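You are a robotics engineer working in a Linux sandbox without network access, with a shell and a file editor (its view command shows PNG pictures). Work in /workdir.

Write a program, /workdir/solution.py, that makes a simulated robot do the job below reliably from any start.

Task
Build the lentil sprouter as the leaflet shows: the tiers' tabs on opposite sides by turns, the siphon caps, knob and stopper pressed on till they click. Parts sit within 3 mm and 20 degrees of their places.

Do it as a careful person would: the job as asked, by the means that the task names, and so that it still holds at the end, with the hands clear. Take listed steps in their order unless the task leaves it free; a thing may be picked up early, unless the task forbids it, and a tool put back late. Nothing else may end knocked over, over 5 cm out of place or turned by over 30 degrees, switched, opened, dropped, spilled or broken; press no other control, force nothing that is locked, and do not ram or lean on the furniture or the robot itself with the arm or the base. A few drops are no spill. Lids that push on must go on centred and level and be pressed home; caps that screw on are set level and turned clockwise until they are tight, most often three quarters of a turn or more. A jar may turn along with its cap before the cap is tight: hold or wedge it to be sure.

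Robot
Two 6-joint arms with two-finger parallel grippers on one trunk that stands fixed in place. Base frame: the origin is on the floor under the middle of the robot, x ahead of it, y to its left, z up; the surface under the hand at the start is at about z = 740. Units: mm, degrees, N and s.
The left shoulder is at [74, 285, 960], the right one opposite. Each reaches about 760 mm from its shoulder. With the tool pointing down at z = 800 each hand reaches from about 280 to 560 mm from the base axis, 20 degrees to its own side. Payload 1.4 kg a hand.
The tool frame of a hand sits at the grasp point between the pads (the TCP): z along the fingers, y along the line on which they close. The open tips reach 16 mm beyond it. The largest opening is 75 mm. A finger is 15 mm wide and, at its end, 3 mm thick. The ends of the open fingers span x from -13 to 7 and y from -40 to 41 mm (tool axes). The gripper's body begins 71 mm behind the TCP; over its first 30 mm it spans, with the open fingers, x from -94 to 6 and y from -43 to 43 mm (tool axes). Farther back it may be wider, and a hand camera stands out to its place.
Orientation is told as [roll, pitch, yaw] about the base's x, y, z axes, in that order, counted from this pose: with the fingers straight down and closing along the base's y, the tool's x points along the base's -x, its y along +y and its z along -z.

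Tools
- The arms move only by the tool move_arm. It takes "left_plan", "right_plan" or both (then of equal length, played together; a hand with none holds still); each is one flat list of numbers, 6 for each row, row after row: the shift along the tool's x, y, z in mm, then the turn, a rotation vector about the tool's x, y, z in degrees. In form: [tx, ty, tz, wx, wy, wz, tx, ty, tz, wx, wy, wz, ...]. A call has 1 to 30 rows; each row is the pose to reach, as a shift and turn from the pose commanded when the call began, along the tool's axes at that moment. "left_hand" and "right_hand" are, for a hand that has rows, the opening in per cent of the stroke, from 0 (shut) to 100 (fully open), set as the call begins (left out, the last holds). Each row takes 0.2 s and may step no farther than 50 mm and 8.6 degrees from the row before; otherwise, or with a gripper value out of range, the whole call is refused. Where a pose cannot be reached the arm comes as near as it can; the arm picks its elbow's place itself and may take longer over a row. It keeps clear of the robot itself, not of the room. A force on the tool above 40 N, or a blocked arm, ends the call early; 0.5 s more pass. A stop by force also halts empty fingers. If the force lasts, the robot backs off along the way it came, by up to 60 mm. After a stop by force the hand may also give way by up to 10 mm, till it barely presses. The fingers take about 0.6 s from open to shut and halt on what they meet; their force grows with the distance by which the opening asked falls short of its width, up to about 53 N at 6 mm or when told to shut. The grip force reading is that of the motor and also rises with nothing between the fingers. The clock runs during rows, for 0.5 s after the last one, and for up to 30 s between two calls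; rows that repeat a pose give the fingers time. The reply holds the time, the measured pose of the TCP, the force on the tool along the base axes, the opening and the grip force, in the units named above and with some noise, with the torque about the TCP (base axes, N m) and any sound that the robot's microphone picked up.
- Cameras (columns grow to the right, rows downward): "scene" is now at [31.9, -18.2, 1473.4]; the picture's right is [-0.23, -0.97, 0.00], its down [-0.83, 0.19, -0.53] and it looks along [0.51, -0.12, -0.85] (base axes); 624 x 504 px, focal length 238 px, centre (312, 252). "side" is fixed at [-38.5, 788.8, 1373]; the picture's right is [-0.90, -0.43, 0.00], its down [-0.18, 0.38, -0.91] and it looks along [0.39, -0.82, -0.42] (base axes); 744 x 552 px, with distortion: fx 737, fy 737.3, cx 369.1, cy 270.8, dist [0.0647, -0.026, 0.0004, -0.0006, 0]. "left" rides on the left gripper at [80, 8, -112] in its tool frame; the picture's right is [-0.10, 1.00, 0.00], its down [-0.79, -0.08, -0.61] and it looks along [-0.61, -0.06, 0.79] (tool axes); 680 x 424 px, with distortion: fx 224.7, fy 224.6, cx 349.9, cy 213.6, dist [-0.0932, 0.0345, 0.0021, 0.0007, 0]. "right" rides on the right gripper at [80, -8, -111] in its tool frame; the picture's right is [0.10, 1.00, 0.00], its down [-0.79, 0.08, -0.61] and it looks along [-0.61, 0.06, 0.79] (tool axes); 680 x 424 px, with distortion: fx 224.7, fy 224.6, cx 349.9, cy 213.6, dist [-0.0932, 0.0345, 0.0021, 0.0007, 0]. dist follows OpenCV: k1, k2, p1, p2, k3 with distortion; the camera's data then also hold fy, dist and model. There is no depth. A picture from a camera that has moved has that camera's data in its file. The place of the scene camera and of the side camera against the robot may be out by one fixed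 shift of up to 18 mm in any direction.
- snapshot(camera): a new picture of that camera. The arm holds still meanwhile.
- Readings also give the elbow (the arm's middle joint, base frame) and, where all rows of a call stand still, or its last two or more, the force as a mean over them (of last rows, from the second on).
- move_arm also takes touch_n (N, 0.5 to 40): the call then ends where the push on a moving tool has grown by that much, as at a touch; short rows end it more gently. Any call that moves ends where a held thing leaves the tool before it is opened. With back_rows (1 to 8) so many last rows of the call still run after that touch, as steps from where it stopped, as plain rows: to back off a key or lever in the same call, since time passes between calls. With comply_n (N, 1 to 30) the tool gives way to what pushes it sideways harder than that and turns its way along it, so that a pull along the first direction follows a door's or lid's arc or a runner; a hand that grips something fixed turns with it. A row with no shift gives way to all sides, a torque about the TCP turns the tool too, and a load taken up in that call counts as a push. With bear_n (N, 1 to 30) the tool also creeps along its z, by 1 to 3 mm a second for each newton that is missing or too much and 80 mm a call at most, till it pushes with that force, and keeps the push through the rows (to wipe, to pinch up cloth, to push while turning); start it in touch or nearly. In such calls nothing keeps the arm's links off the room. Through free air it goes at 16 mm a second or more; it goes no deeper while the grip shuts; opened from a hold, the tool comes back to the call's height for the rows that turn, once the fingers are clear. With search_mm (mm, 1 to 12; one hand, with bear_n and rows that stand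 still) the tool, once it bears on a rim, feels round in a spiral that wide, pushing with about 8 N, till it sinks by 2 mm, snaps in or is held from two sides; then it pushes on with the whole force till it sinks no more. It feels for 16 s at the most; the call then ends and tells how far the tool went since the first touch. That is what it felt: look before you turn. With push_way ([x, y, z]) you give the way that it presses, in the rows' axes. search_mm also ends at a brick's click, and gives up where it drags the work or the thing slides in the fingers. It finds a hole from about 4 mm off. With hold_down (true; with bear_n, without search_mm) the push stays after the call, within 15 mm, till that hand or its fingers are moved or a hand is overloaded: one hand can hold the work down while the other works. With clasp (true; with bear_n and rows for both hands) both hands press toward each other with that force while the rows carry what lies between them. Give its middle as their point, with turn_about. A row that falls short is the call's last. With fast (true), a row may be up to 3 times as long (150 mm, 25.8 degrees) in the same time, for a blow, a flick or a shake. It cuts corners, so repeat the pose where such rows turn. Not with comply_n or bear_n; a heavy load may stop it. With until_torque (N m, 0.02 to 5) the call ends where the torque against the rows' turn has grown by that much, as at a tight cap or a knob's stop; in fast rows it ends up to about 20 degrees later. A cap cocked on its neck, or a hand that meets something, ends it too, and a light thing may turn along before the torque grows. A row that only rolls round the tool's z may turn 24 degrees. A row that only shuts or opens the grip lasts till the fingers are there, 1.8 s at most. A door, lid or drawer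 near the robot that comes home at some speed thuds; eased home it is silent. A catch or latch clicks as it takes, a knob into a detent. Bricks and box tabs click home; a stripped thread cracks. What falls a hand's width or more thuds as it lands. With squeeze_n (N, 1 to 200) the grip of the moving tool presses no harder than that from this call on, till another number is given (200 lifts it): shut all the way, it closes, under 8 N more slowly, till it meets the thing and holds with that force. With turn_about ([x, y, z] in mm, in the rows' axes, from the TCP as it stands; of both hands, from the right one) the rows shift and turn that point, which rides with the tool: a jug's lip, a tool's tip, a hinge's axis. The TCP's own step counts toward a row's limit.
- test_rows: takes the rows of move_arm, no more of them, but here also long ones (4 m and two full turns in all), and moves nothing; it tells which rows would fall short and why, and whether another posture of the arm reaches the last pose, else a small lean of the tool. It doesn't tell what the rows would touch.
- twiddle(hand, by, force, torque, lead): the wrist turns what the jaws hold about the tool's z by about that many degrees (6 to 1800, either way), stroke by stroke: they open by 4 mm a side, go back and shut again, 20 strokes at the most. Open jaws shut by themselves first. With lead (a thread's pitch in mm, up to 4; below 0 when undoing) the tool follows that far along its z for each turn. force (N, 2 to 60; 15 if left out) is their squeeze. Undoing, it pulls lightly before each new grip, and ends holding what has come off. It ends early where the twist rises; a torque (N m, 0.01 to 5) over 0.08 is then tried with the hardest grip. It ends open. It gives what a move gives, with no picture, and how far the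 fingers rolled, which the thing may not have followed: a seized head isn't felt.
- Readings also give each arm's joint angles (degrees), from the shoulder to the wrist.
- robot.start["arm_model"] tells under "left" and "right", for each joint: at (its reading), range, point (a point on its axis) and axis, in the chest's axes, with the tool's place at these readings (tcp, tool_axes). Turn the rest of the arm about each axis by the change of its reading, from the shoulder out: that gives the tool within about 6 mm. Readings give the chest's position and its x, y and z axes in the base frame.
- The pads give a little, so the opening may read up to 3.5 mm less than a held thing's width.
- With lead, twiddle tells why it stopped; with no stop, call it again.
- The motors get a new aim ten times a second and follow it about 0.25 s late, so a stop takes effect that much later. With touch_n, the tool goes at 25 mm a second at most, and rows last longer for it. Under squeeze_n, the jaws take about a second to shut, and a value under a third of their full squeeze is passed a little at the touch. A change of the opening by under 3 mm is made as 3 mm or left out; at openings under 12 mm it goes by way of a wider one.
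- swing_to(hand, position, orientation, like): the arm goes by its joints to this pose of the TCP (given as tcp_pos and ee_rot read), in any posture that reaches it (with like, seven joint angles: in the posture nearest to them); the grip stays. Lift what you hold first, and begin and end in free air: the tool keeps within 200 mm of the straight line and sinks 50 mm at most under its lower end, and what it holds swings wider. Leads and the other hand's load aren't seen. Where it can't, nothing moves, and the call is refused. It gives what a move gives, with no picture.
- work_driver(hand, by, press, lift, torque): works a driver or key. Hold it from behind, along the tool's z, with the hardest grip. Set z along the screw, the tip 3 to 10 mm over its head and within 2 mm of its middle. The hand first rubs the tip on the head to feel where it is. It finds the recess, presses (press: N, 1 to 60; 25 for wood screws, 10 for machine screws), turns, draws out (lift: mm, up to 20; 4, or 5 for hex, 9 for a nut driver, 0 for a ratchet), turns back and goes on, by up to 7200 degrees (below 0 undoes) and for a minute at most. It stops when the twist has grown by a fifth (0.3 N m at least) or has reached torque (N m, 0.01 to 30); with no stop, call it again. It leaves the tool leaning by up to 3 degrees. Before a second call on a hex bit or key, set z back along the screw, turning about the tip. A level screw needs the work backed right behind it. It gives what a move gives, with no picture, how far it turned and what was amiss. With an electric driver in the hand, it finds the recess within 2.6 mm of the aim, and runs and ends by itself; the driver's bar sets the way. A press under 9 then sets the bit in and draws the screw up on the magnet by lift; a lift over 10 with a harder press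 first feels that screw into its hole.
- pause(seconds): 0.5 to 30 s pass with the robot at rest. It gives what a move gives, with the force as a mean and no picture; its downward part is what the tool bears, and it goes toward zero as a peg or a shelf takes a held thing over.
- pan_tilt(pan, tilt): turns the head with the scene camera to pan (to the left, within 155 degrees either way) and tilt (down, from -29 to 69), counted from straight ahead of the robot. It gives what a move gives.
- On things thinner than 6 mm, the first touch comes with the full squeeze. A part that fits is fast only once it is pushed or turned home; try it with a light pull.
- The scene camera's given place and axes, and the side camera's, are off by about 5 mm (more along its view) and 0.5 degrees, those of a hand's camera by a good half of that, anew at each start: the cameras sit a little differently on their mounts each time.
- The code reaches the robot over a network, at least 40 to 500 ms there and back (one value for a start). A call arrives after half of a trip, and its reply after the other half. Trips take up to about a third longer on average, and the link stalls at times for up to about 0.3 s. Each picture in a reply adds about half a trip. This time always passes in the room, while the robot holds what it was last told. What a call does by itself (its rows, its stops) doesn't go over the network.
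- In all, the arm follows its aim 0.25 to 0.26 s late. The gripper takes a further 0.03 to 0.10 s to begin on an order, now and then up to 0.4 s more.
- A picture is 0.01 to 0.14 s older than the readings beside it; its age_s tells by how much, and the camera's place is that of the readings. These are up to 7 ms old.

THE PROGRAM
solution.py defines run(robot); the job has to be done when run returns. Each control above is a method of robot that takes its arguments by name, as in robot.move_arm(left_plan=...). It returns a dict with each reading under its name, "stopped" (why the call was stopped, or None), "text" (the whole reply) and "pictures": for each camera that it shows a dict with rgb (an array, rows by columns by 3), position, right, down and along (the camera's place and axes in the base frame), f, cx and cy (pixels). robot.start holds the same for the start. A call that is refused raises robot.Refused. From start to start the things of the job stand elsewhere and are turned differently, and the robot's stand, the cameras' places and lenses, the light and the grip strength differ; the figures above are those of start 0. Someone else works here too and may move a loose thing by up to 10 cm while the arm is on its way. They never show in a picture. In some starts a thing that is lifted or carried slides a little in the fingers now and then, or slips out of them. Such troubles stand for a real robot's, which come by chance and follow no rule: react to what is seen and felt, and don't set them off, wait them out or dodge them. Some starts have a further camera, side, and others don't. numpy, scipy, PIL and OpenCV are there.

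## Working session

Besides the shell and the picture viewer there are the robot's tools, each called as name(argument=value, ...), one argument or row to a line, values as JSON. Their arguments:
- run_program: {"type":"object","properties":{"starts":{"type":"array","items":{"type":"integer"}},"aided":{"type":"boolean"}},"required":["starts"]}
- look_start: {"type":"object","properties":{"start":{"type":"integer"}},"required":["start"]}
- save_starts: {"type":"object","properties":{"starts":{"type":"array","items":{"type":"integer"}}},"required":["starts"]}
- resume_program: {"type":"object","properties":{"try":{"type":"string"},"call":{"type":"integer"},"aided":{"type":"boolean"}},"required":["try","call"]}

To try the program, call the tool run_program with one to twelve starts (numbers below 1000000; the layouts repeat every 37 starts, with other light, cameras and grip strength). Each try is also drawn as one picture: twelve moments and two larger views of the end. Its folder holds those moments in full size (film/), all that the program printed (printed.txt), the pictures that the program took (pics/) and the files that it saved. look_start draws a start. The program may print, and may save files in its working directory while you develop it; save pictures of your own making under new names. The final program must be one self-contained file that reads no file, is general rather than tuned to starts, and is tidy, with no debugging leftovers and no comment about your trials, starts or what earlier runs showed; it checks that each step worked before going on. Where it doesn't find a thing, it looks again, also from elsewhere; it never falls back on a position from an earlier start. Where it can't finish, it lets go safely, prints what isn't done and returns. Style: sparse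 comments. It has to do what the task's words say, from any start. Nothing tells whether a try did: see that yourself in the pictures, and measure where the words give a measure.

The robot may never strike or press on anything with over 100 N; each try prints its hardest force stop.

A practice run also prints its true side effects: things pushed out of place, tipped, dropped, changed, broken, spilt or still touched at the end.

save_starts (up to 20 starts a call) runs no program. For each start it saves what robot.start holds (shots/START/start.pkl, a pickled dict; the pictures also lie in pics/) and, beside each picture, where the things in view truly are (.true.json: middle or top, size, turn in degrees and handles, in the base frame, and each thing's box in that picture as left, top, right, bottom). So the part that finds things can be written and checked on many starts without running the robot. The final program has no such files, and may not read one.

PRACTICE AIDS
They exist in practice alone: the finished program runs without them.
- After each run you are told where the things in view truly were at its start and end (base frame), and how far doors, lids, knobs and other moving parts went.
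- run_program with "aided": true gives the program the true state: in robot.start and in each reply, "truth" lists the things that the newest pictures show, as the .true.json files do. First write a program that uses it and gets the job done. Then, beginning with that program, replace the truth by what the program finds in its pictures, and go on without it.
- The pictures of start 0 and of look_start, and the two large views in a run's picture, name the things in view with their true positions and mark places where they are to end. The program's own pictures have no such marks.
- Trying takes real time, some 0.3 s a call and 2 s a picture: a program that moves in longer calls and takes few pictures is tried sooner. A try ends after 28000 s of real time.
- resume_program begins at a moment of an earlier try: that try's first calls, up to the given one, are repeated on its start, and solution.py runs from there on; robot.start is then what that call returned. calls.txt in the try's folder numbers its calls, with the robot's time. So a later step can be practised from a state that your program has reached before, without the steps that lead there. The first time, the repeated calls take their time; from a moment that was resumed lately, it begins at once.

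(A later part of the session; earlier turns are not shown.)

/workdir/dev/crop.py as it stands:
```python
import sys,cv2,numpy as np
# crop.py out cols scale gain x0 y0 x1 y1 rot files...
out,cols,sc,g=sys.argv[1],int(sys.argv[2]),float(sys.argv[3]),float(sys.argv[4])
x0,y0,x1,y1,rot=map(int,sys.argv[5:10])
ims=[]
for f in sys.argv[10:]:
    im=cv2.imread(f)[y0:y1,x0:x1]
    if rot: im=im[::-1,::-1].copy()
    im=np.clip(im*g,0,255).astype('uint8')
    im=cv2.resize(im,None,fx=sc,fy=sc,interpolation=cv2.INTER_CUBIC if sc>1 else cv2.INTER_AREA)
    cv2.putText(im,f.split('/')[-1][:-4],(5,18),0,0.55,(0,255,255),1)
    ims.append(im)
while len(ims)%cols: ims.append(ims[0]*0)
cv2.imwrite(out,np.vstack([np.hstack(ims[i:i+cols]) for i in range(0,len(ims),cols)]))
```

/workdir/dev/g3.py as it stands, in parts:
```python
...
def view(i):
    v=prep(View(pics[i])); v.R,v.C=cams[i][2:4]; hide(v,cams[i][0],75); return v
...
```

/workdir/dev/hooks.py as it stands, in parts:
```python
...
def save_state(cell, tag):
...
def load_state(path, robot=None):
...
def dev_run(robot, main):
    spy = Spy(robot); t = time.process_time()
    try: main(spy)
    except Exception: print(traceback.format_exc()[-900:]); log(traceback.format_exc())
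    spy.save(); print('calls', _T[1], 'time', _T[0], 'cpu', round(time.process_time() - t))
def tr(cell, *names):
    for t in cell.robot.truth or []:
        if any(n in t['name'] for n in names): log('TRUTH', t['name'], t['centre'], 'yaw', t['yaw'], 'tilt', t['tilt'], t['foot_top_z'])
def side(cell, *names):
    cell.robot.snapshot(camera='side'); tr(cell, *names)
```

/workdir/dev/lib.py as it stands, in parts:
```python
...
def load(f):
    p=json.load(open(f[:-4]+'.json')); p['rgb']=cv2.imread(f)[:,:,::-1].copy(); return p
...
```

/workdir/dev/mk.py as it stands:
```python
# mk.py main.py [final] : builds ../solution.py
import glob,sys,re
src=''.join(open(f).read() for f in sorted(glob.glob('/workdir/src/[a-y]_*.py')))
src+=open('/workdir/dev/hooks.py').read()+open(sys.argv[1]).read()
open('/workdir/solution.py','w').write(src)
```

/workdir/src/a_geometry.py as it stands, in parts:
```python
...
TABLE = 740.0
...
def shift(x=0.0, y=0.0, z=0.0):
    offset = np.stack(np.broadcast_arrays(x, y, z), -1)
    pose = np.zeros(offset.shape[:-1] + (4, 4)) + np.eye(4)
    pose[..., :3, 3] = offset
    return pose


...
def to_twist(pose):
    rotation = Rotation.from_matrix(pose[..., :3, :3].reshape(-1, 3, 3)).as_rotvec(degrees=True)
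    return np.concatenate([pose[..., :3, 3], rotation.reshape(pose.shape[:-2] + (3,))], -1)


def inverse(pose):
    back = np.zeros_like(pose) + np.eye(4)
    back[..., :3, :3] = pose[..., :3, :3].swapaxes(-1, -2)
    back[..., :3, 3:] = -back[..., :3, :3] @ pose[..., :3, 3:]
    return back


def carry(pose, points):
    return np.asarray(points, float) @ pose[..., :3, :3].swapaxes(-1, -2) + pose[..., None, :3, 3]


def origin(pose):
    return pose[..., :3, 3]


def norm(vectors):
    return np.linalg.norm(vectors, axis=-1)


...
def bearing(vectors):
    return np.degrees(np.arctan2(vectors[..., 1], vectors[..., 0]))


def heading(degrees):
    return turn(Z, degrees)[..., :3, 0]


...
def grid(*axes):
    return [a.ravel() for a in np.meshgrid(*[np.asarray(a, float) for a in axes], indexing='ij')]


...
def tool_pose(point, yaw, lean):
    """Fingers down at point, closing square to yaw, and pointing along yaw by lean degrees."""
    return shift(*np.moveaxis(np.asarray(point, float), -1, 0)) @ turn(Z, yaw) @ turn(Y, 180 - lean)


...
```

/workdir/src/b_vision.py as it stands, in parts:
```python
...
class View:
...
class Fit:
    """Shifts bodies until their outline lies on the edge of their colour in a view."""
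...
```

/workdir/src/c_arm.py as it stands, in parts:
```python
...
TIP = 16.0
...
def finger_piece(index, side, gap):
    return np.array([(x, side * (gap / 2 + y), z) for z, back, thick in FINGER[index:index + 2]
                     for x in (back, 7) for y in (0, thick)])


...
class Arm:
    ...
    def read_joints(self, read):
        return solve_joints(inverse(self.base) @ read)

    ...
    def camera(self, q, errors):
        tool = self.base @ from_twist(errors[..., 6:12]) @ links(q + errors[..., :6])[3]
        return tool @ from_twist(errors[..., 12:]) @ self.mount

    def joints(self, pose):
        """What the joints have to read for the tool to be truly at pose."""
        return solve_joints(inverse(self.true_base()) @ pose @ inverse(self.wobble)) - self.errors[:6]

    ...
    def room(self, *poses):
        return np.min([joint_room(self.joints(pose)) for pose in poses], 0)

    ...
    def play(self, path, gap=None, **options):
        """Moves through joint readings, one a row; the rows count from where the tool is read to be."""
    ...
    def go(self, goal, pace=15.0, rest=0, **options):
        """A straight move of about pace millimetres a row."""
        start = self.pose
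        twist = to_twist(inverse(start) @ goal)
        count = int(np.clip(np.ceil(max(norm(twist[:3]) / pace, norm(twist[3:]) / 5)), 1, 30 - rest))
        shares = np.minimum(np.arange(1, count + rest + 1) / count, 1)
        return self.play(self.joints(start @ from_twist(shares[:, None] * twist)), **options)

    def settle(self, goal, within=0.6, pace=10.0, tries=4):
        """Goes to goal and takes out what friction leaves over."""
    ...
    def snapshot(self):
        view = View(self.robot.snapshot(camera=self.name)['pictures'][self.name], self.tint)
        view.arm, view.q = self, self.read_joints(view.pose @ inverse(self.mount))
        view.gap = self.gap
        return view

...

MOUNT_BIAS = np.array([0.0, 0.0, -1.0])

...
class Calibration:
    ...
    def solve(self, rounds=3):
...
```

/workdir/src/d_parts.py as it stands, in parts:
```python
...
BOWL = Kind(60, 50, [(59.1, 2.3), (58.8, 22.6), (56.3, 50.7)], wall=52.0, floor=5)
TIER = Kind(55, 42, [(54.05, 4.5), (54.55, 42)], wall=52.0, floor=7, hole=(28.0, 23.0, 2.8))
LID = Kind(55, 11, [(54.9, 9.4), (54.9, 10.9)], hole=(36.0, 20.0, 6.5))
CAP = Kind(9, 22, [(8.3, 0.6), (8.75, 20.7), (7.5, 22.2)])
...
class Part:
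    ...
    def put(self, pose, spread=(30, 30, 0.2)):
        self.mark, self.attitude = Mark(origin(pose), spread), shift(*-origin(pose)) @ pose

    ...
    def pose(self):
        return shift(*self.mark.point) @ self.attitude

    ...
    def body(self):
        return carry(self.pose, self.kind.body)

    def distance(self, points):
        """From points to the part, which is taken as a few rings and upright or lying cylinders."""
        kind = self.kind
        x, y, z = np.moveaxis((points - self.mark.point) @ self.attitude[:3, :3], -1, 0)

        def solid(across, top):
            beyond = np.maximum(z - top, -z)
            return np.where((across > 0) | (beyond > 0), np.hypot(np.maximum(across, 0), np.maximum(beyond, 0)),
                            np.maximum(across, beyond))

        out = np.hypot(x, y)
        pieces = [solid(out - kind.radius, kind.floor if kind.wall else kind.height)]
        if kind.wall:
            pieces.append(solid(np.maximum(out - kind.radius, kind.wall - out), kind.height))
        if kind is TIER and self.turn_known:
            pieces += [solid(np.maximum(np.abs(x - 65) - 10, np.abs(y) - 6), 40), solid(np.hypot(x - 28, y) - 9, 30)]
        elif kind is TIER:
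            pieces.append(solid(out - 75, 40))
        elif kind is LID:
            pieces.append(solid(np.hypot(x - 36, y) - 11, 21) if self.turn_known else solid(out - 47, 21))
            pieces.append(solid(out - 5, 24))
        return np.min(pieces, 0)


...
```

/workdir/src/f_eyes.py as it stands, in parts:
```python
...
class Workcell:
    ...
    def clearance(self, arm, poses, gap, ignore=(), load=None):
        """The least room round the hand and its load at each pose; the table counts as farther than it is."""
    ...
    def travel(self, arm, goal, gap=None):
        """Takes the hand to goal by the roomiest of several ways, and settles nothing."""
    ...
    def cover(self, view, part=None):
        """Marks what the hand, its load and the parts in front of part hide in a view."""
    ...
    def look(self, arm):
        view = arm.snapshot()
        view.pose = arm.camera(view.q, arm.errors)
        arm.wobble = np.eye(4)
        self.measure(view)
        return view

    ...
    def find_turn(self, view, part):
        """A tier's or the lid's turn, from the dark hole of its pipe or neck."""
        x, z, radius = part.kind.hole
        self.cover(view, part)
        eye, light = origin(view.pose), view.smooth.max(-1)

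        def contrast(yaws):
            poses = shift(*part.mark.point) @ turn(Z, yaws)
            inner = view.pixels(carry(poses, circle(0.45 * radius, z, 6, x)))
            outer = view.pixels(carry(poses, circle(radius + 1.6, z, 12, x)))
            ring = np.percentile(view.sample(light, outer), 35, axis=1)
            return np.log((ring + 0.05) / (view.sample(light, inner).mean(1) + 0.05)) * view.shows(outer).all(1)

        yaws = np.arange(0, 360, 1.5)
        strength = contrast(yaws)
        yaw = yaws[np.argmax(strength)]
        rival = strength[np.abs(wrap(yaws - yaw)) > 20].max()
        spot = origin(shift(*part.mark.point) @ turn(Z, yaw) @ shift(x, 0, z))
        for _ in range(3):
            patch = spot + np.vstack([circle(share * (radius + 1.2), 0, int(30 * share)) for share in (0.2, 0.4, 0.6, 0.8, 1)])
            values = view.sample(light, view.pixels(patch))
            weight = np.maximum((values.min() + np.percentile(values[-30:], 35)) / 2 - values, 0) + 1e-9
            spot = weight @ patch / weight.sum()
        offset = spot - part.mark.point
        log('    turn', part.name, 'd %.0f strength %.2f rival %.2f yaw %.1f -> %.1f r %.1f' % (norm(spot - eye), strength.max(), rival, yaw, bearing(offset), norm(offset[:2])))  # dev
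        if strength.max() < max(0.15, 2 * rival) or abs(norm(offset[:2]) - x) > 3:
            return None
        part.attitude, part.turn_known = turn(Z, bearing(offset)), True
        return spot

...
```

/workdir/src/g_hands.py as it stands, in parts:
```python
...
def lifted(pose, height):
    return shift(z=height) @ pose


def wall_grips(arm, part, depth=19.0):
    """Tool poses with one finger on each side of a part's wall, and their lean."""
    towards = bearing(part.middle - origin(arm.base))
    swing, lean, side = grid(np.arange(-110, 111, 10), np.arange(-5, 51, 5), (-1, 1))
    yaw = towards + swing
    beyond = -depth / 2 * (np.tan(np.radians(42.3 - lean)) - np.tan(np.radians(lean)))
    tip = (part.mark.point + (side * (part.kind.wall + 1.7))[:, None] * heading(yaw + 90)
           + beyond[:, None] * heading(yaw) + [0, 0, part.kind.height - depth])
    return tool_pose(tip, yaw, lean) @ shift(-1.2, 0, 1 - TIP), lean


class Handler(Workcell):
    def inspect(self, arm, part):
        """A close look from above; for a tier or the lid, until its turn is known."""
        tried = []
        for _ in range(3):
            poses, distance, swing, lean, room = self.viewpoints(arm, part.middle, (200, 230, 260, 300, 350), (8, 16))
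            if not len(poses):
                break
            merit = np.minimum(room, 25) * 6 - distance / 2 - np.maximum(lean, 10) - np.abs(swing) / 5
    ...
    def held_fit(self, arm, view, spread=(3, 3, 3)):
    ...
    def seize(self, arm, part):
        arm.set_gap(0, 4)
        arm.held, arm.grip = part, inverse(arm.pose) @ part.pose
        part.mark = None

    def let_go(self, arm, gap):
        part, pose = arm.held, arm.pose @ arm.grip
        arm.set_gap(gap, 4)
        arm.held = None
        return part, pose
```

```bash
cd /workdir; grep -v "sight" runs/010_start3/out.txt | cut -c1-230 | sed 's/miss.*//'; ls runs/010_start3/pics/*.png | xargs -n1 basename | tr '\n' ' '
```

```text
 15    0.0 travel right [ 516.39 -189.01  849.15] [14.95 48.75 64.06 55.47 91.17  0.4 ] cost 206 room 40 17
 16   30.5   play right 17 {} -> [ 516.66 -190.47  850.27] err [-0.15 -1.5  -1.11  0.64  0.21 -0.85] F [0.9 1.2 0.8] gap 75.0 None None
 17   30.5     MOVED bowl [-47.91  19.2   -0.67]
 17   30.5   look right 3 wobble [ 0.34 -0.15 -0.72  0.14  0.12 -0.13] 
 17   30.5 grip 24.35749123156542 5.904206162936714 15.0 [ 18.55  53.12  70.49  54.71  75.95 -90.07] [ 15.17  52.38  71.94  54.96  76.04 -93.58]
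 17   30.5 travel right [ 509.5  -160.79  825.65] [ 18.42  49.9   66.97  61.5   76.09 -90.38] cost 136 room 32 17
 18   35.6   play right 21 {'right_hand': 34.666666666666664} -> [ 510.11 -160.43  824.53] err [ 0.09 -0.67  1.12  0.35  0.01  0.5 ] F [ 1.7  0.4 -0.9] gap 25.9 None None
 19   35.6   look right 5 wobble [ 0.22 -0.44 -0.12  0.05 -0.03  0.04] 
 20   36.7   play right 2 {} -> [ 508.86 -160.07  809.65] err [-0.92  0.68 -1.95  0.04  0.    0.14] F [-0.6 -0.6  0.1] gap 25.9 None None
 21   38.3   play right 4 {} -> [ 510.34 -160.12  785.65] err [ 0.06 -0.63 -0.04 -0.26 -0.11 -0.25] F [2.2 0.1 0.2] gap 25.9 None None
 22   39.8   play right 4 {'right_hand': 0.0} -> [ 511.57 -158.78  784.99] err [-0.74 -1.58  0.85  0.35 -0.01 -0.19] F [-1.3 -1.4 -0.1] gap 6.5 None None
 23   39.8 TRUTH sprouter catch bowl [460.0, -170.0, 767.0] yaw -86.0 tilt 3 [739.0, 796.0]
 24   41.2   play right 4 {} -> [ 513.48 -158.47  828.37] err [ 1.82 -1.72  6.41  0.23 -0.01 -0.29] F [ 1.1  0.6 -6.4] gap 6.5 None None
 25   41.2   look right 3 wobble [-0.24 -0.88  0.66  0.13 -0.08 -0.1 ] 
 25   41.2   held bowl shown 0.79 q 0.75 [ 1.62 -1.54  3.22] sd [0.32 0.18 0.35]
 26   41.2 TRUTH sprouter catch bowl [463.0, -170.0, 808.0] yaw -86.0 tilt 2 [781.0, 836.0]
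 26   41.2 expect [ 459.94 -171.14  806.54]
 26   41.2 travel right [ 499.54 -191.91  815.21] [ 15.02  46.38  75.84  57.09  76.15 -94.46] cost 50 room 19 17
 27   42.6   play right 3 {} -> [ 498.6  -191.24  815.47] err [-0.97  0.67 -0.02 -0.19 -0.14  0.09] F [ 2.6  1.5 -5. ] gap 6.5 None None
 28   43.6   play right 2 {} -> [ 501.25 -191.74  795.41] err [-0.6  -1.79 -4.2   0.51  0.04 -0.3 ] F [-0.8  0.  -5. ] gap 6.5 None None
 29   44.8   play right 3 {} -> [ 500.65 -191.94  793.84] err [ 0.02  0.64  0.07 -0.1  -0.1   0.  ] F [ 0.2  1.1 -5.2] gap 6.5 None None
 30   45.9   play right 3 {} -> [ 500.55 -191.57  791.75] err [-0.24 -0.01  0.67 -0.1   0.   -0.  ] F [-0.5 -0.7 -4.9] gap 6.5 None None
 31   47.1   play right 3 {} -> [ 501.05 -191.5   790.14] err [ 0.12 -0.49  0.09  0.1   0.   -0.  ] F [-1.4 -0.6 -4.9] gap 6.5 None None
 32   48.2   play right 3 {} -> [ 500.54 -192.1   788.66] err [ 0.4   0.68 -0.13 -0.1   0.   -0.  ] F [-0.9 -0.6 -4.9] gap 6.5 None None
 33   49.4   play right 3 {} -> [ 500.74 -191.72  787.85] err [-0.45 -0.34 -0.6   0.1   0.   -0.  ] F [-0.4 -0.9 -5. ] gap 6.5 None None
 34   50.5   play right 3 {} -> [ 500.53 -192.23  785.67] err [ 0.57  0.39  0.56 -0.1   0.   -0.  ] F [-0.6  0.2 -3.4] gap 6.5 None None
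 35   51.7   play right 3 {} -> [ 500.53 -192.04  785.47] err [-0.48 -0.11 -1.22 -0.    0.   -0.  ] F [ 0.3  0.1 -0.8] gap 6.5 None None
 36   51.7 TRUTH sprouter catch bowl [450.0, -203.0, 767.0] yaw -86.0 tilt 2 [739.0, 794.0]
 37   53.3   play right 4 {'right_hand': 34.666666666666664} -> [ 498.42 -192.41  784.41] err [-0.07  2.15  1.07 -0.33  0.01  0.29] F [ 1.6 -0.5 -0.1] gap 26.4 None None
 38   54.5   play right 3 {} -> [ 495.58 -192.61  828.48] err [-0.49  2.76  1.04 -0.45  0.    0.19] F [ 0.3  0.5 -0.2] gap 26.4 None None
 39   54.5   look right 6 wobble [-0.4  -0.02  0.39 -0.03  0.06 -0.09] 
 40   54.5 TRUTH sprouter catch bowl [449.0, -203.0, 765.0] yaw -86.0 tilt 0 [740.0, 790.0]
 40   54.5 travel right [ 498.01 -192.48  851.91] [15.1  56.18 50.65 71.48 91.21  0.31] cost 219 room 17 17
 41   59.5   play right 21 {} -> [ 500.64 -191.35  854.78] err [-2.89  0.37 -2.83 -0.51 -0.6  -0.11] F [-0.9 -0.5  1.1] gap 26.4 None None
 42   59.5   look right 5 wobble [-0.11  0.28 -0.33 -0.01  0.16  0.04] 
 42   59.5 travel right [ 536.43 -363.16  845.29] [-6.35 52.14 59.07 57.25 91.68  0.25] cost 198 room 24 17
 43   61.9   play right 8 {} -> [ 533.81 -363.63  843.83] err [ 2.78 -0.78  0.99  0.33  0.63 -0.22] F [0.1 0.1 0.2] gap 26.4 None None
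 44   61.9   look right 1 wobble [ 0.31 -0.56 -0.18  0.1   0.05  0.02] 
 44   61.9     turn green tier d 215 strength 0.44 rival 0.01 yaw 352.5 -> -8.7 r 28.2
 44   61.9 grip 12.657519566911162 8.052294285253838 15.0 [-13.    48.99  80.96  33.44  90.17  -6.15] [ 17.95  25.13 109.19  47.84 105.82 105.34]
 44   61.9 travel right [ 514.42 -414.28  817.85] [-12.97  45.27  78.02  40.21  90.14  -6.14] cost 174 room 17 17
 45   63.6   play right 4 {'right_hand': 34.666666666666664} -> [ 513.67 -415.04  819.34] err [ 0.19 -0.9  -1.6   0.52  0.21  0.6 ] F [ 0.9 -0.7 -0.6] gap 26.4 None None
 46   63.6   look right 2 wobble [ 0.38 -0.34 -0.32  0.1   0.04  0.06] 
 47   64.7   play right 2 {} -> [ 516.13 -415.01  803.31] err [-2.7  -0.6  -2.85 -0.06 -0.56 -0.25] F [-0.2 -0.5  0.5] gap 26.4 None None
 48   66.0   play right 4 {} -> [ 514.13 -413.61  777.07] err [ 0.57  0.66  0.66 -0.09  0.13 -0.38] F [-1.2  0.   0.8] gap 26.4 None None
 49   67.6   play right 4 {'right_hand': 0.0} -> [ 515.03 -413.83  777.07] err [-0.88 -0.09  0.26  0.   -0.    0.  ] F [-1.3  0.5 -0.7] gap 3.0 None None
 51   69.0   play right 4 {} -> [ 513.92 -413.26  822.99] err [ 2.26  0.56  3.62  0.    0.3  -0.01] F [ 1.8  0.2 -1.6] gap 3.0 None None
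 52   69.0   look right 1 wobble [ 0.11 -0.32 -0.3   0.06  0.04 -0.02] 
 52   69.0   held green tier shown 0.78 q 1.00 [-1.09  0.37  0.57] sd [0.28 0.24 0.34]
 53   69.0 expect [ 525.18 -361.32  806.92]
 53   69.0 travel right [ 393.76 -202.34  852.34] [ 17.76  22.39 105.9   53.61 105.65 104.82] cost 369 room 24 33
 54   73.4   play right 18 {} -> [ 393.06 -202.17  852.62] err [ 0.11 -0.69 -0.32  0.07  0.11 -0.09] F [ 1.4  0.  -0.2] gap 3.0 None None
 55   73.4   look right 5 wobble [-0.12  0.07  0.03  0.03 -0.06 -0.06] 
 55   73.4   held green tier shown 0.78 q 0.94 [0.32 1.08 0.6 ] sd [0.29 0.26 0.36]
 56   73.4 TRUTH sprouter catch bowl [449.0, -203.0, 765.0] yaw -86.0 tilt 0 [740.0, 790.0]
 56   73.4 TRUTH green sprouting tier [448.0, -212.0, 836.0] yaw -89.0 tilt 1 [814.0, 859.0]
 57   74.8   play right 3 {} -> [ 393.29 -203.2   833.19] err [-0.53  0.18 -2.41 -0.08  0.28  0.1 ] F [0.4 0.1 0. ] gap 3.0 None None
 58   75.6   play right 1 {} -> [ 393.37 -203.24  830.31] err [ 0.25  0.17  0.38 -0.08  0.28  0.1 ] F [ 0.8  0.4 -0.5] gap 3.0 None None
 59   75.6 TRUTH sprouter catch bowl [449.0, -203.0, 765.0] yaw -86.0 tilt 0 [740.0, 790.0]
 59   75.6 TRUTH green sprouting tier [449.0, -212.0, 815.0] yaw -89.0 tilt 1 [792.0, 838.0]
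 60   76.8   play right 3 {} -> [ 393.37 -202.78  828.71] err [ 0.49  0.01 -0.04  0.   -0.    0.  ] F [ 0.3 -0.4 -0.8] gap 3.0 None None
 61   78.0   play right 3 {} -> [ 393.25 -202.9   826.83] err [-0.01 -0.13  0.4   0.1  -0.1  -0.  ] F [-0.7 -0.8 -0.4] gap 3.0 None None
 62   79.1   play right 3 {} -> [ 393.04 -202.82  825.84] err [-0.05 -0.19 -0.52  0.   -0.    0.  ] F [-0.4 -1.4 -1.1] gap 3.0 None None
 63   80.3   play right 3 {} -> [ 393.44 -202.64  824.54] err [ 0.1   0.41 -0.23 -0.1   0.1   0.  ] F [-0.1  0.  -0.5] gap 3.0 None None
 64   81.4   play right 3 {} -> [ 393.84 -202.27  823.34] err [ 0.27  0.42 -0.38 -0.03  0.   -0.1 ] F [-0.8  0.9 -0.4] gap 3.0 None None
 65   82.6   play right 3 {} -> [ 393.61 -203.37  821.96] err [-1.1  -0.27  0.18  0.13 -0.3   0.08] F [-0.5 -0.7  0.7] gap 3.0 None None
 66   83.7   play right 3 {} -> [ 393.19 -203.96  820.97] err [-0.71 -0.43 -0.35  0.   -0.    0.  ] F [-0.7 -1.1  1.9] gap 3.0 None None
 67   84.9   play right 3 {} -> [ 393.29 -204.06  820.49] err [-0.39  0.12 -0.93  0.1  -0.    0.  ] F [-1.8 -0.1  6.3] gap 3.0 None None
 68   86.0   play right 3 {} -> [ 393.18 -203.97  820.19] err [-0.24 -0.06 -1.19  0.   -0.    0.  ] F [-0.9  0.2  9.8] gap 3.0 None None
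 69   86.0 TRUTH sprouter catch bowl [449.0, -203.0, 765.0] yaw -86.0 tilt 0 [740.0, 790.0]
 69   86.0 TRUTH green sprouting tier [449.0, -213.0, 806.0] yaw -89.0 tilt 1 [784.0, 828.0]
 70   87.7   play right 4 {'right_hand': 34.666666666666664} -> [ 395.18 -203.45  817.37] err [ 1.24  1.93  2.64 -0.2  -0.   -0.  ] F [-0.4  0.   0.4] gap 25.9 None None
 71   88.8   play right 3 {} -> [ 394.18 -203.31  859.52] err [ 0.98 -1.07  2.64 -0.1   0.   -0.  ] F [ 0.1 -0.1 -0.7] gap 25.9 None None
 72   88.8   look right 5 wobble [-0.08 -0.   -0.93  0.12  0.12  0.02] 
 73   88.8 TRUTH sprouter catch bowl [449.0, -203.0, 765.0] yaw -86.0 tilt 0 [740.0, 790.0]
 73   88.8 TRUTH green sprouting tier [450.0, -212.0, 805.0] yaw -89.0 tilt 0 [784.0, 826.0]
 73   88.8 travel right [ 498.45 -190.91  893.18] [15.25 56.76 40.12 81.42 91.35  0.5 ] cost 316 room 15 33
 74   94.3   play right 23 {} -> [ 500.26 -191.73  896.41] err [-1.63 -1.31 -3.27  0.78 -0.58  0.37] F [-2.3 -1.1 -0.1] gap 25.9 None None
 75   94.3   look right 5 wobble [ 0.26 -0.29 -0.31 -0.04  0.01 -0.12] 
 75   94.3     turn green tier d 202 strength 0.11 rival 0.01 yaw 259.5 -> -88.8 r 25.0
 75   94.3 travel right [ 481.17 -223.56  881.71] [ 5.91 55.98 46.79 83.73 85.72 35.74] cost 75 room 35 17
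 76   97.3   play right 11 {} -> [ 481.09 -225.12  881.33] err [-0.77 -1.41  0.34  0.12  0.32 -0.5 ] F [1.2 1.4 0.1] gap 25.9 None None
 77   97.3   look right 6 wobble [ 0.27  0.51  0.4  -0.19  0.05 -0.14] 
 77   97.3     turn green tier d 205 strength 0.01 rival 0.01 yaw 301.5 -> -63.8 r 36.0
 77   97.3 travel right [ 468.15 -170.94  881.56] [ 24.49  55.96  46.56  83.83  96.93 -34.92] cost 129 room 35 17
 78  102.2   play right 20 {} -> [ 467.32 -169.3   880.58] err [-1.1   1.6   0.85 -0.73 -0.05  0.62] F [3.  0.5 0.4] gap 25.9 None None
 79  102.2   look right 7 wobble [-0.51  0.28 -0.11 -0.12 -0.15  0.04] 
 79  102.2     turn green tier d 198 strength 0.00 rival 0.00 yaw 223.5 -> -128.8 r 35.5
020_right.png 022_right.png 025_right.png 029_side.png 032_right.png 033_side.png 044_side.png 048_right.png 049_side.png 052_right.png 054_right.png 056_right.png 061_side.png 063_right.png 064_side.png 067_right.png 068_side.png 071_side.png 083_side.png 086_right.png 087_side.png 090_right.png 092_right.png 095_right.png 
```

```bash
cd /workdir; python dev/crop.py dev/a.png 3 1.5 1.6 170 40 530 300 1 runs/010_start3/pics/0{32,63,67,90,92,95}_right.png
```

```text
(no output)
```

View /workdir/dev/a.png

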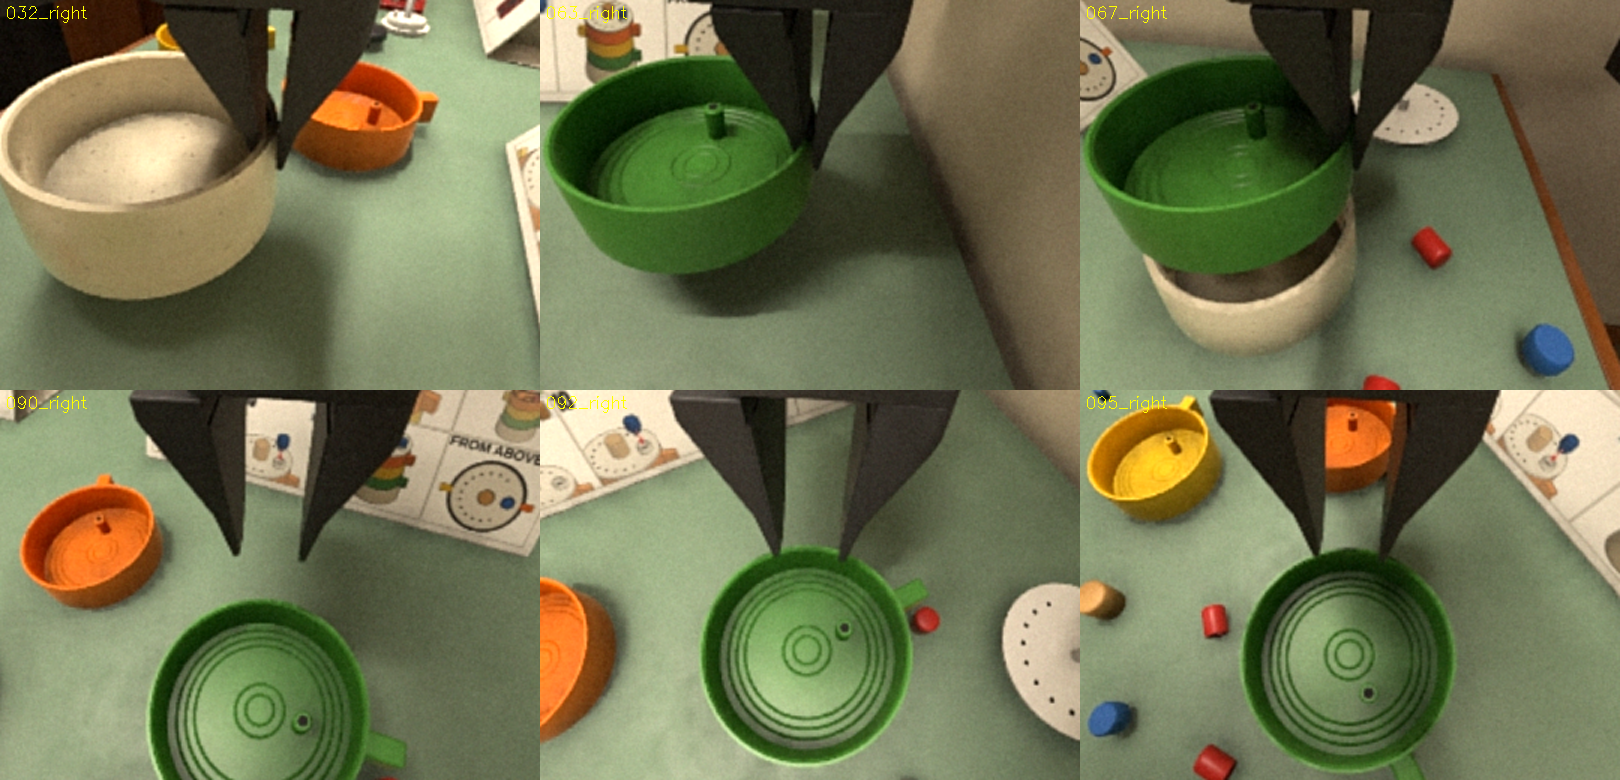

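```bash
cd /workdir/src; python - <<'E'
s=open('f_eyes.py').read()
s=s.replace("eye, light = origin(view.pose), view.smooth.max(-1)","eye = origin(view.pose)  # dev\n        light = np.ptp(view.smooth, axis=-1) if part.kind is TIER else view.smooth.max(-1)")
open('f_eyes.py','w').write(s)
E
cd ../dev; cat >> lib.py <<'E'
_log=log
exec(open('/workdir/dev/hooks.py').read()); log=_log
def quiet():
    global log; log=lambda *a:None
def vw(cell,f,gap=75):
    arm=[a for a in cell.arms if f.endswith(a.name+'.png')][0]
    v=View(load(f),arm.tint); v.arm,v.q,v.gap=arm,arm.read_joints(v.pose@inverse(arm.mount)),gap; v.pose=arm.camera(v.q,arm.errors); return v
E
cat > h1.py <<'E'
exec(open('lib.py').read())
c=load_state('../runs/010_start3/state_079_placed.pkl')
g=c.tiers[0]; c.stack=[c.bowl,g]
def tri(part,files,gap):
    A=np.zeros((3,3)); b=np.zeros(3); R=[]
    for f in files:
        v=vw(c,f,gap); c.cover(v,part)
        F=Fit(v,[part.body()],part.colour,[9,9,9]); v.pose=shift(*-F.shift)@v.pose
        if F.quality<0.7 or F.shown<0.6: continue
        sp=c.find_turn(v,part)
        if sp is None: continue
        e=origin(v.pose)-part.mark.point; d=sp-origin(v.pose); d/=norm(d); M=np.eye(3)-np.outer(d,d); A+=M; b+=M@e; R.append((M,e))
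    x=np.linalg.solve(A,b); print(part.name,x,norm(x[:2]),bearing(x),[round(float(norm(M@(x-e))),2) for M,e in R])
g.put(shift(*g.mark.point[:2],784))
tri(g,[f'../runs/010_start3/pics/0{k}_right.png' for k in (86,90,92,95)],26)
c=load_state('../runs/009_start3/state_015_survey.pkl')
fs=sorted(glob.glob('../runs/005_start3/pics/*_right.png'))[1:-3]
log=lambda *a:None
tri(c.tiers[1],fs,75); tri(c.tiers[2],fs,75); tri(c.lid,fs,75)
E
python h1.py
```

```text
    turn green tier d 210 strength 0.22 rival 0.06 yaw 274.5 -> -84.2 r 30.5
    turn green tier d 206 strength 0.10 rival 0.07 yaw 253.5 -> -94.5 r 30.8
    turn green tier d 205 strength 0.09 rival 0.04 yaw 250.5 -> -107.6 r 29.1
    turn green tier d 201 strength 0.07 rival 0.05 yaw 253.5 -> -96.6 r 32.2
green tier [-47.82  73.17 126.08] 87.41353769608625 123.16686342653534 [0.0]
yellow tier [15.94 17.75 28.37] 23.855755394268154 48.087706193862815 [0.09, 0.17, 0.13, 0.27, 0.2]
orange tier [-181.38    0.18  184.19] 181.37756278456237 179.9423514818536 [0.0]
lid [ 11.87 -32.02  20.35] 34.15075171410467 -69.65656880834258 [0.43, 0.77, 0.54, 0.58]
```

```bash
cd /workdir/dev; sed -i 's/hole=(28.0, 23.0, 2.8)/hole=(24.0, 28.3, 2.8)/; s/hole=(36.0, 20.0, 6.5)/hole=(34.0, 20.3, 6.5)/; s/np.hypot(x - 28, y) - 9, 30/np.hypot(x - 24, y) - 5, 29/; s/np.hypot(x - 36, y)/np.hypot(x - 34, y)/' ../src/d_parts.py; cat >> h1.py <<'E'
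fs=sorted(glob.glob('../runs/006_start3/pics/*_right.png'))[1:]
for p in c.parts[1:5]: tri(p,fs,75)
E
python h1.py
```

```text
    turn green tier d 202 strength 0.38 rival 0.09 yaw 270.0 -> -88.9 r 25.1
    turn green tier d 201 strength 0.95 rival 0.04 yaw 268.5 -> -90.8 r 23.5
    turn green tier d 200 strength 0.75 rival 0.03 yaw 268.5 -> -91.5 r 23.5
    turn green tier d 196 strength 0.91 rival 0.04 yaw 270.0 -> -90.2 r 24.5
green tier [ -0.38 -23.74  29.48] 23.743903935035853 -90.91455808088753 [0.26, 0.36, 0.54, 0.75]
yellow tier [15.7  17.66 29.17] 23.632901817504674 48.368453615959496 [0.17, 0.26, 0.12, 0.26, 1.06, 0.5, 0.44]
orange tier [-134.96    2.71  148.52] 134.988589310816 178.85144313492395 [0.0]
lid [ 11.62 -31.44  20.23] 33.51814004488157 -69.72150611598911 [0.71, 0.63, 0.99, 0.99, 0.72, 1.41]
green tier [23.67 -3.97 29.55] 24.002564885363007 -9.525857814951145 [0.41, 0.41]
yellow tier [15.22 16.75 30.1 ] 22.62788310372943 47.73850652472191 [0.3, 0.18, 0.31, 0.34]
orange tier [20.26 10.32 29.46] 22.73623699114357 26.984386046850442 [0.43, 0.11, 0.32]
lid [ 11.01 -30.34  21.3 ] 32.27283278926263 -70.04564865133752 [0.2, 0.46, 0.78, 0.71, 0.42, 0.85, 0.6, 0.77, 0.41, 1.02, 0.21, 0.47, 0.35, 0.26]
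```

```bash
cd /workdir/dev; sed -i 's/hole=(24.0, 28.3, 2.8)/hole=(23.5, 29.5, 2.8)/; s/hole=(34.0, 20.3, 6.5)/hole=(33.3, 20.5, 6.5)/' ../src/d_parts.py
cat > x3.py <<'E'
def main(robot):
    c = load_state('/workdir/runs/010_start3/state_079_placed.pkl', robot); c.__class__ = Handler
    arm = c.arms[0]
    for lean, spot, yaw in ((0, (300,-270), 0), (20, (300,-270), 0), (45, (400,-60), 20), (-22, (275,-250), 0), (0, (560,-330), -75), (45, (600,-340), 0)):
        T = tool_pose([*spot, TABLE], yaw, lean)
        tips = np.array([(7,0,16),(-4.5,0,16.)])
        T = lifted(T, TABLE - carry(T, tips)[:,2].min())
        log('LEAN', lean, 'room', arm.room(T), 'clear', c.clearance(arm, T[None], 10))
        if arm.room(T) < 2 or c.clearance(arm, T[None], 10)[0] < 1: continue
        c.travel(arm, lifted(T, 30), 10)
        c.look(arm)
        arm.go(lifted(T, 4)); arm.go(lifted(T, 2.5), rest=2)
        for i in range(12):
            arm.play(arm.joints(np.array([lifted(arm.pose, -1.0 if arm.force[2] < 3 else -2.5)] * 3)))
            log('TIP', carry(arm.pose, tips)[:,2] - TABLE, arm.force, 'lean', 180 - np.degrees(np.arccos(arm.pose[2,2])))
            if arm.force[2] > 22: break
        v = arm.snapshot()
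        arm.go(lifted(arm.pose, 40))
def run(robot): dev_run(robot, main)
E
python mk.py x3.py
```

```text
(no output)
```

resume_program(
  try="010_start3",
  call=79,
)

```text
start 3: the program ran to its end; ended at 175 s after 60 calls; force stops 0; side effects: none; picture: runs/011_start3/film.png
truly, at the start (base frame, mm): sprouter catch bowl middle [508.0, -189.0, 765.0], turned -89.0 degrees; green sprouting tier middle [540.0, -360.0, 761.0], turned -9.0 degrees; yellow sprouting tier middle [367.0, 39.0, 761.0], turned 49.0 degrees; orange sprouting tier middle [533.0, -13.0, 761.0], turned 29.0 degrees; sprouter lid middle [366.0, -381.0, 752.0], turned -69.0 degrees; siphon cap middle [368.0, -132.0, 749.0], turned -97.0 degrees; siphon cap middle [341.0, -223.0, 749.0], turned -52.0 degrees; siphon cap middle [436.0, -291.0, 751.0], turned -102.0 degrees; wooden lid knob middle [287.0, -79.0, 754.0], turned 59.0 degrees; filler stopper middle [285.0, -168.0, 752.0], turned 62.0 degrees; vent cap middle [307.0, 188.0, 748.0], turned -89.0 degrees; stuffer crosshead middle [402.0, 250.0, 751.0], turned -85.0 degrees; hand wheel middle [497.0, 186.0, 752.0], turned -89.0 degrees; wing nut middle [310.0, 328.0, 750.0], turned -59.0 degrees; stuffer piston middle [541.0, 282.0, 822.0], turned -149.0 degrees; wing nut middle [309.0, 413.0, 750.0], turned -119.0 degrees
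truly, at the end (base frame, mm): sprouter catch bowl middle [449.0, -203.0, 765.0], turned -86.0 degrees; green sprouting tier middle [450.0, -212.0, 805.0], turned -89.0 degrees; yellow sprouting tier middle [367.0, 39.0, 761.0], turned 49.0 degrees; orange sprouting tier middle [533.0, -13.0, 761.0], turned 29.0 degrees; sprouter lid middle [366.0, -381.0, 752.0], turned -69.0 degrees; siphon cap middle [368.0, -132.0, 749.0], turned -97.0 degrees; siphon cap middle [341.0, -223.0, 749.0], turned -52.0 degrees; siphon cap middle [436.0, -291.0, 751.0], turned -102.0 degrees; wooden lid knob middle [287.0, -79.0, 754.0], turned 59.0 degrees; filler stopper middle [285.0, -168.0, 752.0], turned 62.0 degrees; leaflet middle [757.0, -185.0, 873.0], turned -89.0 degrees; wing nut middle [309.0, 413.0, 750.0], turned -119.0 degrees; wing nut middle [310.0, 328.0, 750.0], turned -59.0 degrees; stuffing nozzle middle [339.0, 514.0, 751.0], turned -89.0 degrees; vent cap middle [307.0, 188.0, 748.0], turned -89.0 degrees; piston seal middle [401.0, 640.0, 745.0], turned -89.0 degrees
calls 139 time 174.6 cpu 2
```

```bash
cd /workdir; d=$(ls -d runs/*_start3 | tail -1); grep "LEAN\|TIP\|rror\|look" $d/out.txt | cut -c1-120
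```

```text
 79    0.0 LEAN 0 room 43.41816945843027 clear [6.76]
 81  106.3   look right 7 wobble [-0.21  0.25  0.59 -0.23  0.1  -0.09] miss [-2.08 -0.55 -1.63 -6.84 -4.34 -7.34 -0.33 -
 84  109.8 TIP [1.08 1.07] [-0.4  0.   0.5] lean 0.06761684948156699
 85  111.0 TIP [0.48 0.47] [-0.1  0.   0.6] lean 0.06855241054523731
 86  112.1 TIP [ 0.01 -0.02] [-0.7  0.1  4.1] lean 0.16502669386574098
 87  113.3 TIP [-0.44 -0.51] [ 0.4  1.2 15.2] lean 0.36468909697094887
 88  114.4 TIP [-0.91 -1.01] [ 0.6  0.2 21.8] lean 0.4632036624992395
 89  115.6 TIP [-1.42 -1.67] [ 1.8  0.2 27.5] lean 1.2661145833686192
 91  116.8 LEAN 20 room 22.743852888698086 clear [8.]
 93  118.6   look right 7 wobble [-0.11 -0.61  0.24 -0.19  0.03  0.11] miss [-4.6  -1.17 -4.32 -0.84 -0.67 -1.07 -0.18 -
 96  122.0 TIP [0.59 4.55] [ 0.  -0.1  1.8] lean 20.120856635398667
 97  123.2 TIP [0.09 4.05] [-0.1 -0.3  3.4] lean 20.12044868238172
 98  124.3 TIP [-0.79  3.15] [-6.4 -0.2 23.5] lean 20.020678309560196
100  125.6 LEAN 45 room 42.34754799509375 clear [4.31]
102  129.2   look right 4 wobble [-0.26 -0.35 -0.5  -0.26  0.04 -0.04] miss [-3.76  0.34  2.24 -0.54  0.18 -0.61 -0.52 -
105  132.7 TIP [1.62 9.72] [-0.3 -1.8  0.8] lean 44.799823926163924
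106  133.8 TIP [0.82 8.94] [-2.2 -2.4  3.8] lean 44.90004446470613
107  134.9 TIP [0.03 8.17] [-7.1 -3.3 11.5] lean 45.000372904171854
108  136.1 TIP [-0.65  7.51] [-11.4  -7.   21.5] lean 45.208237518701566
109  137.3 TIP [-1.25  6.93] [-19.4 -10.6  32. ] lean 45.315195853714584
111  138.5 LEAN -22 room 43.03433730371027 clear [-12.44]
111  138.5 LEAN 0 room 20.817227931907425 clear [8.]
113  144.0   look right 2 wobble [-0.62  0.44 -0.38 -0.06 -0.19 -0.1 ] miss [ 2.41 -0.04 -1.   -1.15 -0.76  1.02]
116  147.4 TIP [1.06 1.06] [-2.7 -0.6  1. ] lean 0.06367149804103178
117  148.5 TIP [0.96 0.96] [ 1.2 -0.1  4.6] lean 0.0658511490634055
118  149.7 TIP [0.29 0.27] [-1.3 -0.8  5.5] lean 0.11308624320571425
119  150.8 TIP [-0.11 -0.13] [ 1.2 -0.7  9.9] lean 0.11416366913525167
120  152.0 TIP [-0.69 -0.73] [-1.  -1.  11.2] lean 0.2042990166038976
121  153.2 TIP [-1.09 -1.13] [ 1.  -2.1 13.4] lean 0.20410763397740084
122  154.3 TIP [-1.88 -1.92] [ 1.2 -2.7 17.1] lean 0.2547680162177812
123  155.5 TIP [-2.36 -2.42] [ 1.1 -2.8 19.6] lean 0.3012484901181267
124  156.6 TIP [-3.01 -3.09] [-2.5 -2.3 21.3] lean 0.4748368453687988
125  157.8 TIP [-3.59 -3.69] [-1.7 -3.3 25.2] lean 0.5610719639033448
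127  159.0 LEAN 45 room 68.69711435452024 clear [8.]
132  167.6 TIP [1.74 9.88] [-1.  -0.1  1.6] lean 45.05347561207455
133  168.8 TIP [1.24 9.38] [-3.2  0.7  3.2] lean 45.05326685706004
134  169.9 TIP [0.55 8.68] [-7.6 -0.9  8.1] lean 45.05255857192091
135  171.1 TIP [-0.35  7.79] [-7.8  1.1 12.5] lean 45.05304706656679
136  172.2 TIP [-1.15  6.99] [-14.7   0.8  17.1] lean 45.05133679424543
137  173.4 TIP [-2.05  6.08] [-18.1   0.   23.1] lean 44.95313967432142
```

```bash
cd /workdir/src; sed -i 's/MOUNT_BIAS = np.array(\[0.0, 0.0, -1.0\])/MOUNT_BIAS = np.array([0.0, 0.0, -1.6])/' c_arm.py; python - <<'E'
s=open('g_hands.py').read()
a=s.index("def wall_grips"); b=s.index("class Handler")
s=s[:a]+'''def pinch(top, yaw, lean, depth):
    """The tool pose whose pads lie evenly about the point top and reach down by depth."""
    beyond = -depth / 2 * (np.tan(np.radians(42.3 - lean)) - np.tan(np.radians(lean)))
    pose = tool_pose(top + beyond[:, None] * heading(yaw), yaw, lean) @ shift(-1.2, 0, -TIP)
    return lifted(pose, top[..., 2] - depth - carry(pose, finger_piece(0, 1, 0))[..., 2].min(-1))


def wall_grips(arm, part, depth=20.0):
    """Tool poses with one finger on each side of a part's wall, and their lean."""
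    towards = bearing(part.middle - origin(arm.base))
    swing, lean, side = grid(np.arange(-110, 111, 10), np.arange(-5, 51, 5), (-1, 1))
    rim = (side * (part.kind.wall + 1.7))[:, None] * heading(towards + swing + 90) + [0, 0, part.kind.height]
    return pinch(part.mark.point + rim, towards + swing, lean, depth), lean


'''+s[b:]
open('g_hands.py','w').write(s)
E
cd ../dev; cat > x4.py <<'E'
def main(robot):
    c = load_state('/workdir/runs/010_start3/state_079_placed.pkl', robot); c.__class__ = Handler
    arm = c.arms[0]; g = c.tiers[0]
    arm.expected[14] -= 0.6
    g.put(shift(*g.mark.point[:2], 784)); g.turn_known = False
    c.inspect(arm, g)
    cap = [p for p in c.caps if p.upright][0]
    c.inspect(arm, cap)
    swing, lean = grid(np.arange(-110, 111, 10), np.arange(-10, 46, 5))
    picks = pinch(origin(cap.pose @ shift(z=22)), bearing(cap.middle - origin(arm.base)) + swing, lean, 13)
    top = origin(g.pose @ shift(23.5, 0, 31.5))
    puts = pinch(top, bearing(top - origin(arm.base)) + swing, lean, 13)
    m1 = np.minimum(arm.room(picks, lifted(picks, 30)), 12) * 3 + np.minimum(c.clearance(arm, picks, 32, [cap]), 8) * 5 - np.abs(swing) / 20
    m2 = np.minimum(arm.room(puts, lifted(puts, 45)), 12) * 3 + np.minimum(c.clearance(arm, puts, 26), 8) * 5 - np.abs(swing) / 20
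    M = m1[:, None] + m2[None] - 1000 * (lean[:, None] != lean[None]) - np.abs(lean - 10)[:, None] / 4
    i, j = np.unravel_index(np.argmax(M), M.shape); log('plan', swing[i], swing[j], lean[i], m1[i], m2[j])
    rel = inverse(cap.pose) @ picks[i]
    c.travel(arm, lifted(picks[i], 30), 32); c.look(arm)
    arm.settle(lifted(cap.pose @ rel, 14), 1.0); arm.go(cap.pose @ rel, 7)
    c.look(arm)
    c.seize(arm, cap); log('grip', to_twist(arm.grip))
    arm.go(lifted(arm.pose, 40)); v = c.look(arm); c.held_fit(arm, v); c.held_fit(arm, v, (0.01, 3, 0.01)); side(c, 'siphon')
    log('expect', origin(arm.pose @ arm.grip @ shift(z=11)))
    arm.grip[1, 3] = 0
    c.travel(arm, lifted(puts[j], 42))
    v = c.look(arm); c.held_fit(arm, v); spot = c.find_turn(v, g); side(c, 'siphon', 'green')
    foot = origin(arm.pose @ arm.grip); log('foot', foot, 'spot', spot)
    goal = shift(*(spot - foot)) @ arm.pose
    arm.go(lifted(goal, 10)); arm.settle(lifted(goal, 3), 0.4); log('foot', origin(arm.pose @ arm.grip) - spot); side(c, 'siphon', 'green')
    c.spot = spot
    save_state(c, 'overpipe')
    for k in range(22):
        arm.play(arm.joints(np.array([lifted(arm.pose, -1.5)] * 2)))
        log('foot', origin(arm.pose @ arm.grip) - spot)
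        if arm.force[2] > 30: break
    side(c, 'siphon', 'green')
    c.let_go(arm, 26); arm.go(lifted(arm.pose, 45)); c.look(arm); side(c, 'siphon', 'green')
def run(robot): dev_run(robot, main)
E
python mk.py x4.py
```

```text
(no output)
```

resume_program(
  try="010_start3",
  call=79,
  aided=true,
)

```text
start 3: the program ran to its end; ended at 131 s after 18 calls; force stops 0; side effects: sprouter siphon3 is still touched; picture: runs/012_start3/film.png
truly, at the start (base frame, mm): sprouter catch bowl middle [508.0, -189.0, 765.0], turned -89.0 degrees; green sprouting tier middle [540.0, -360.0, 761.0], turned -9.0 degrees; yellow sprouting tier middle [367.0, 39.0, 761.0], turned 49.0 degrees; orange sprouting tier middle [533.0, -13.0, 761.0], turned 29.0 degrees; sprouter lid middle [366.0, -381.0, 752.0], turned -69.0 degrees; siphon cap middle [368.0, -132.0, 749.0], turned -97.0 degrees; siphon cap middle [341.0, -223.0, 749.0], turned -52.0 degrees; siphon cap middle [436.0, -291.0, 751.0], turned -102.0 degrees; wooden lid knob middle [287.0, -79.0, 754.0], turned 59.0 degrees; filler stopper middle [285.0, -168.0, 752.0], turned 62.0 degrees; vent cap middle [307.0, 188.0, 748.0], turned -89.0 degrees; stuffer crosshead middle [402.0, 250.0, 751.0], turned -85.0 degrees; hand wheel middle [497.0, 186.0, 752.0], turned -89.0 degrees; wing nut middle [310.0, 328.0, 750.0], turned -59.0 degrees; stuffer piston middle [541.0, 282.0, 822.0], turned -149.0 degrees; wing nut middle [309.0, 413.0, 750.0], turned -119.0 degrees
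truly, at the end (base frame, mm): sprouter catch bowl middle [449.0, -203.0, 765.0], turned -86.0 degrees; green sprouting tier middle [448.0, -212.0, 805.0], turned -91.0 degrees; yellow sprouting tier middle [367.0, 39.0, 761.0], turned 49.0 degrees; orange sprouting tier middle [533.0, -13.0, 761.0], turned 29.0 degrees; sprouter lid middle [366.0, -381.0, 752.0], turned -69.0 degrees; siphon cap middle [368.0, -132.0, 749.0], turned -97.0 degrees; siphon cap middle [341.0, -223.0, 749.0], turned -52.0 degrees; siphon cap middle [450.0, -225.0, 845.0], turned 78.0 degrees; wooden lid knob middle [287.0, -79.0, 754.0], turned 59.0 degrees; filler stopper middle [285.0, -168.0, 752.0], turned 62.0 degrees; leaflet middle [757.0, -185.0, 873.0], turned -89.0 degrees; wing nut middle [309.0, 413.0, 750.0], turned -119.0 degrees; wing nut middle [310.0, 328.0, 750.0], turned -59.0 degrees; stuffing nozzle middle [339.0, 514.0, 751.0], turned -89.0 degrees; vent cap middle [307.0, 188.0, 748.0], turned -89.0 degrees; piston seal middle [401.0, 640.0, 745.0], turned -89.0 degrees
Traceback (most recent call last):
  File "solution.py", line 1138, in dev_run
    try: main(spy)
         ~~~~^^^^^
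  File "solution.py", line 1173, in main
    goal = shift(*(spot - foot)) @ arm.pose
                   ~~~~~^~~~~~
TypeError: unsupported operand type(s) for -: 'NoneType' and 'float'

calls 97 time 130.9 cpu 2
```

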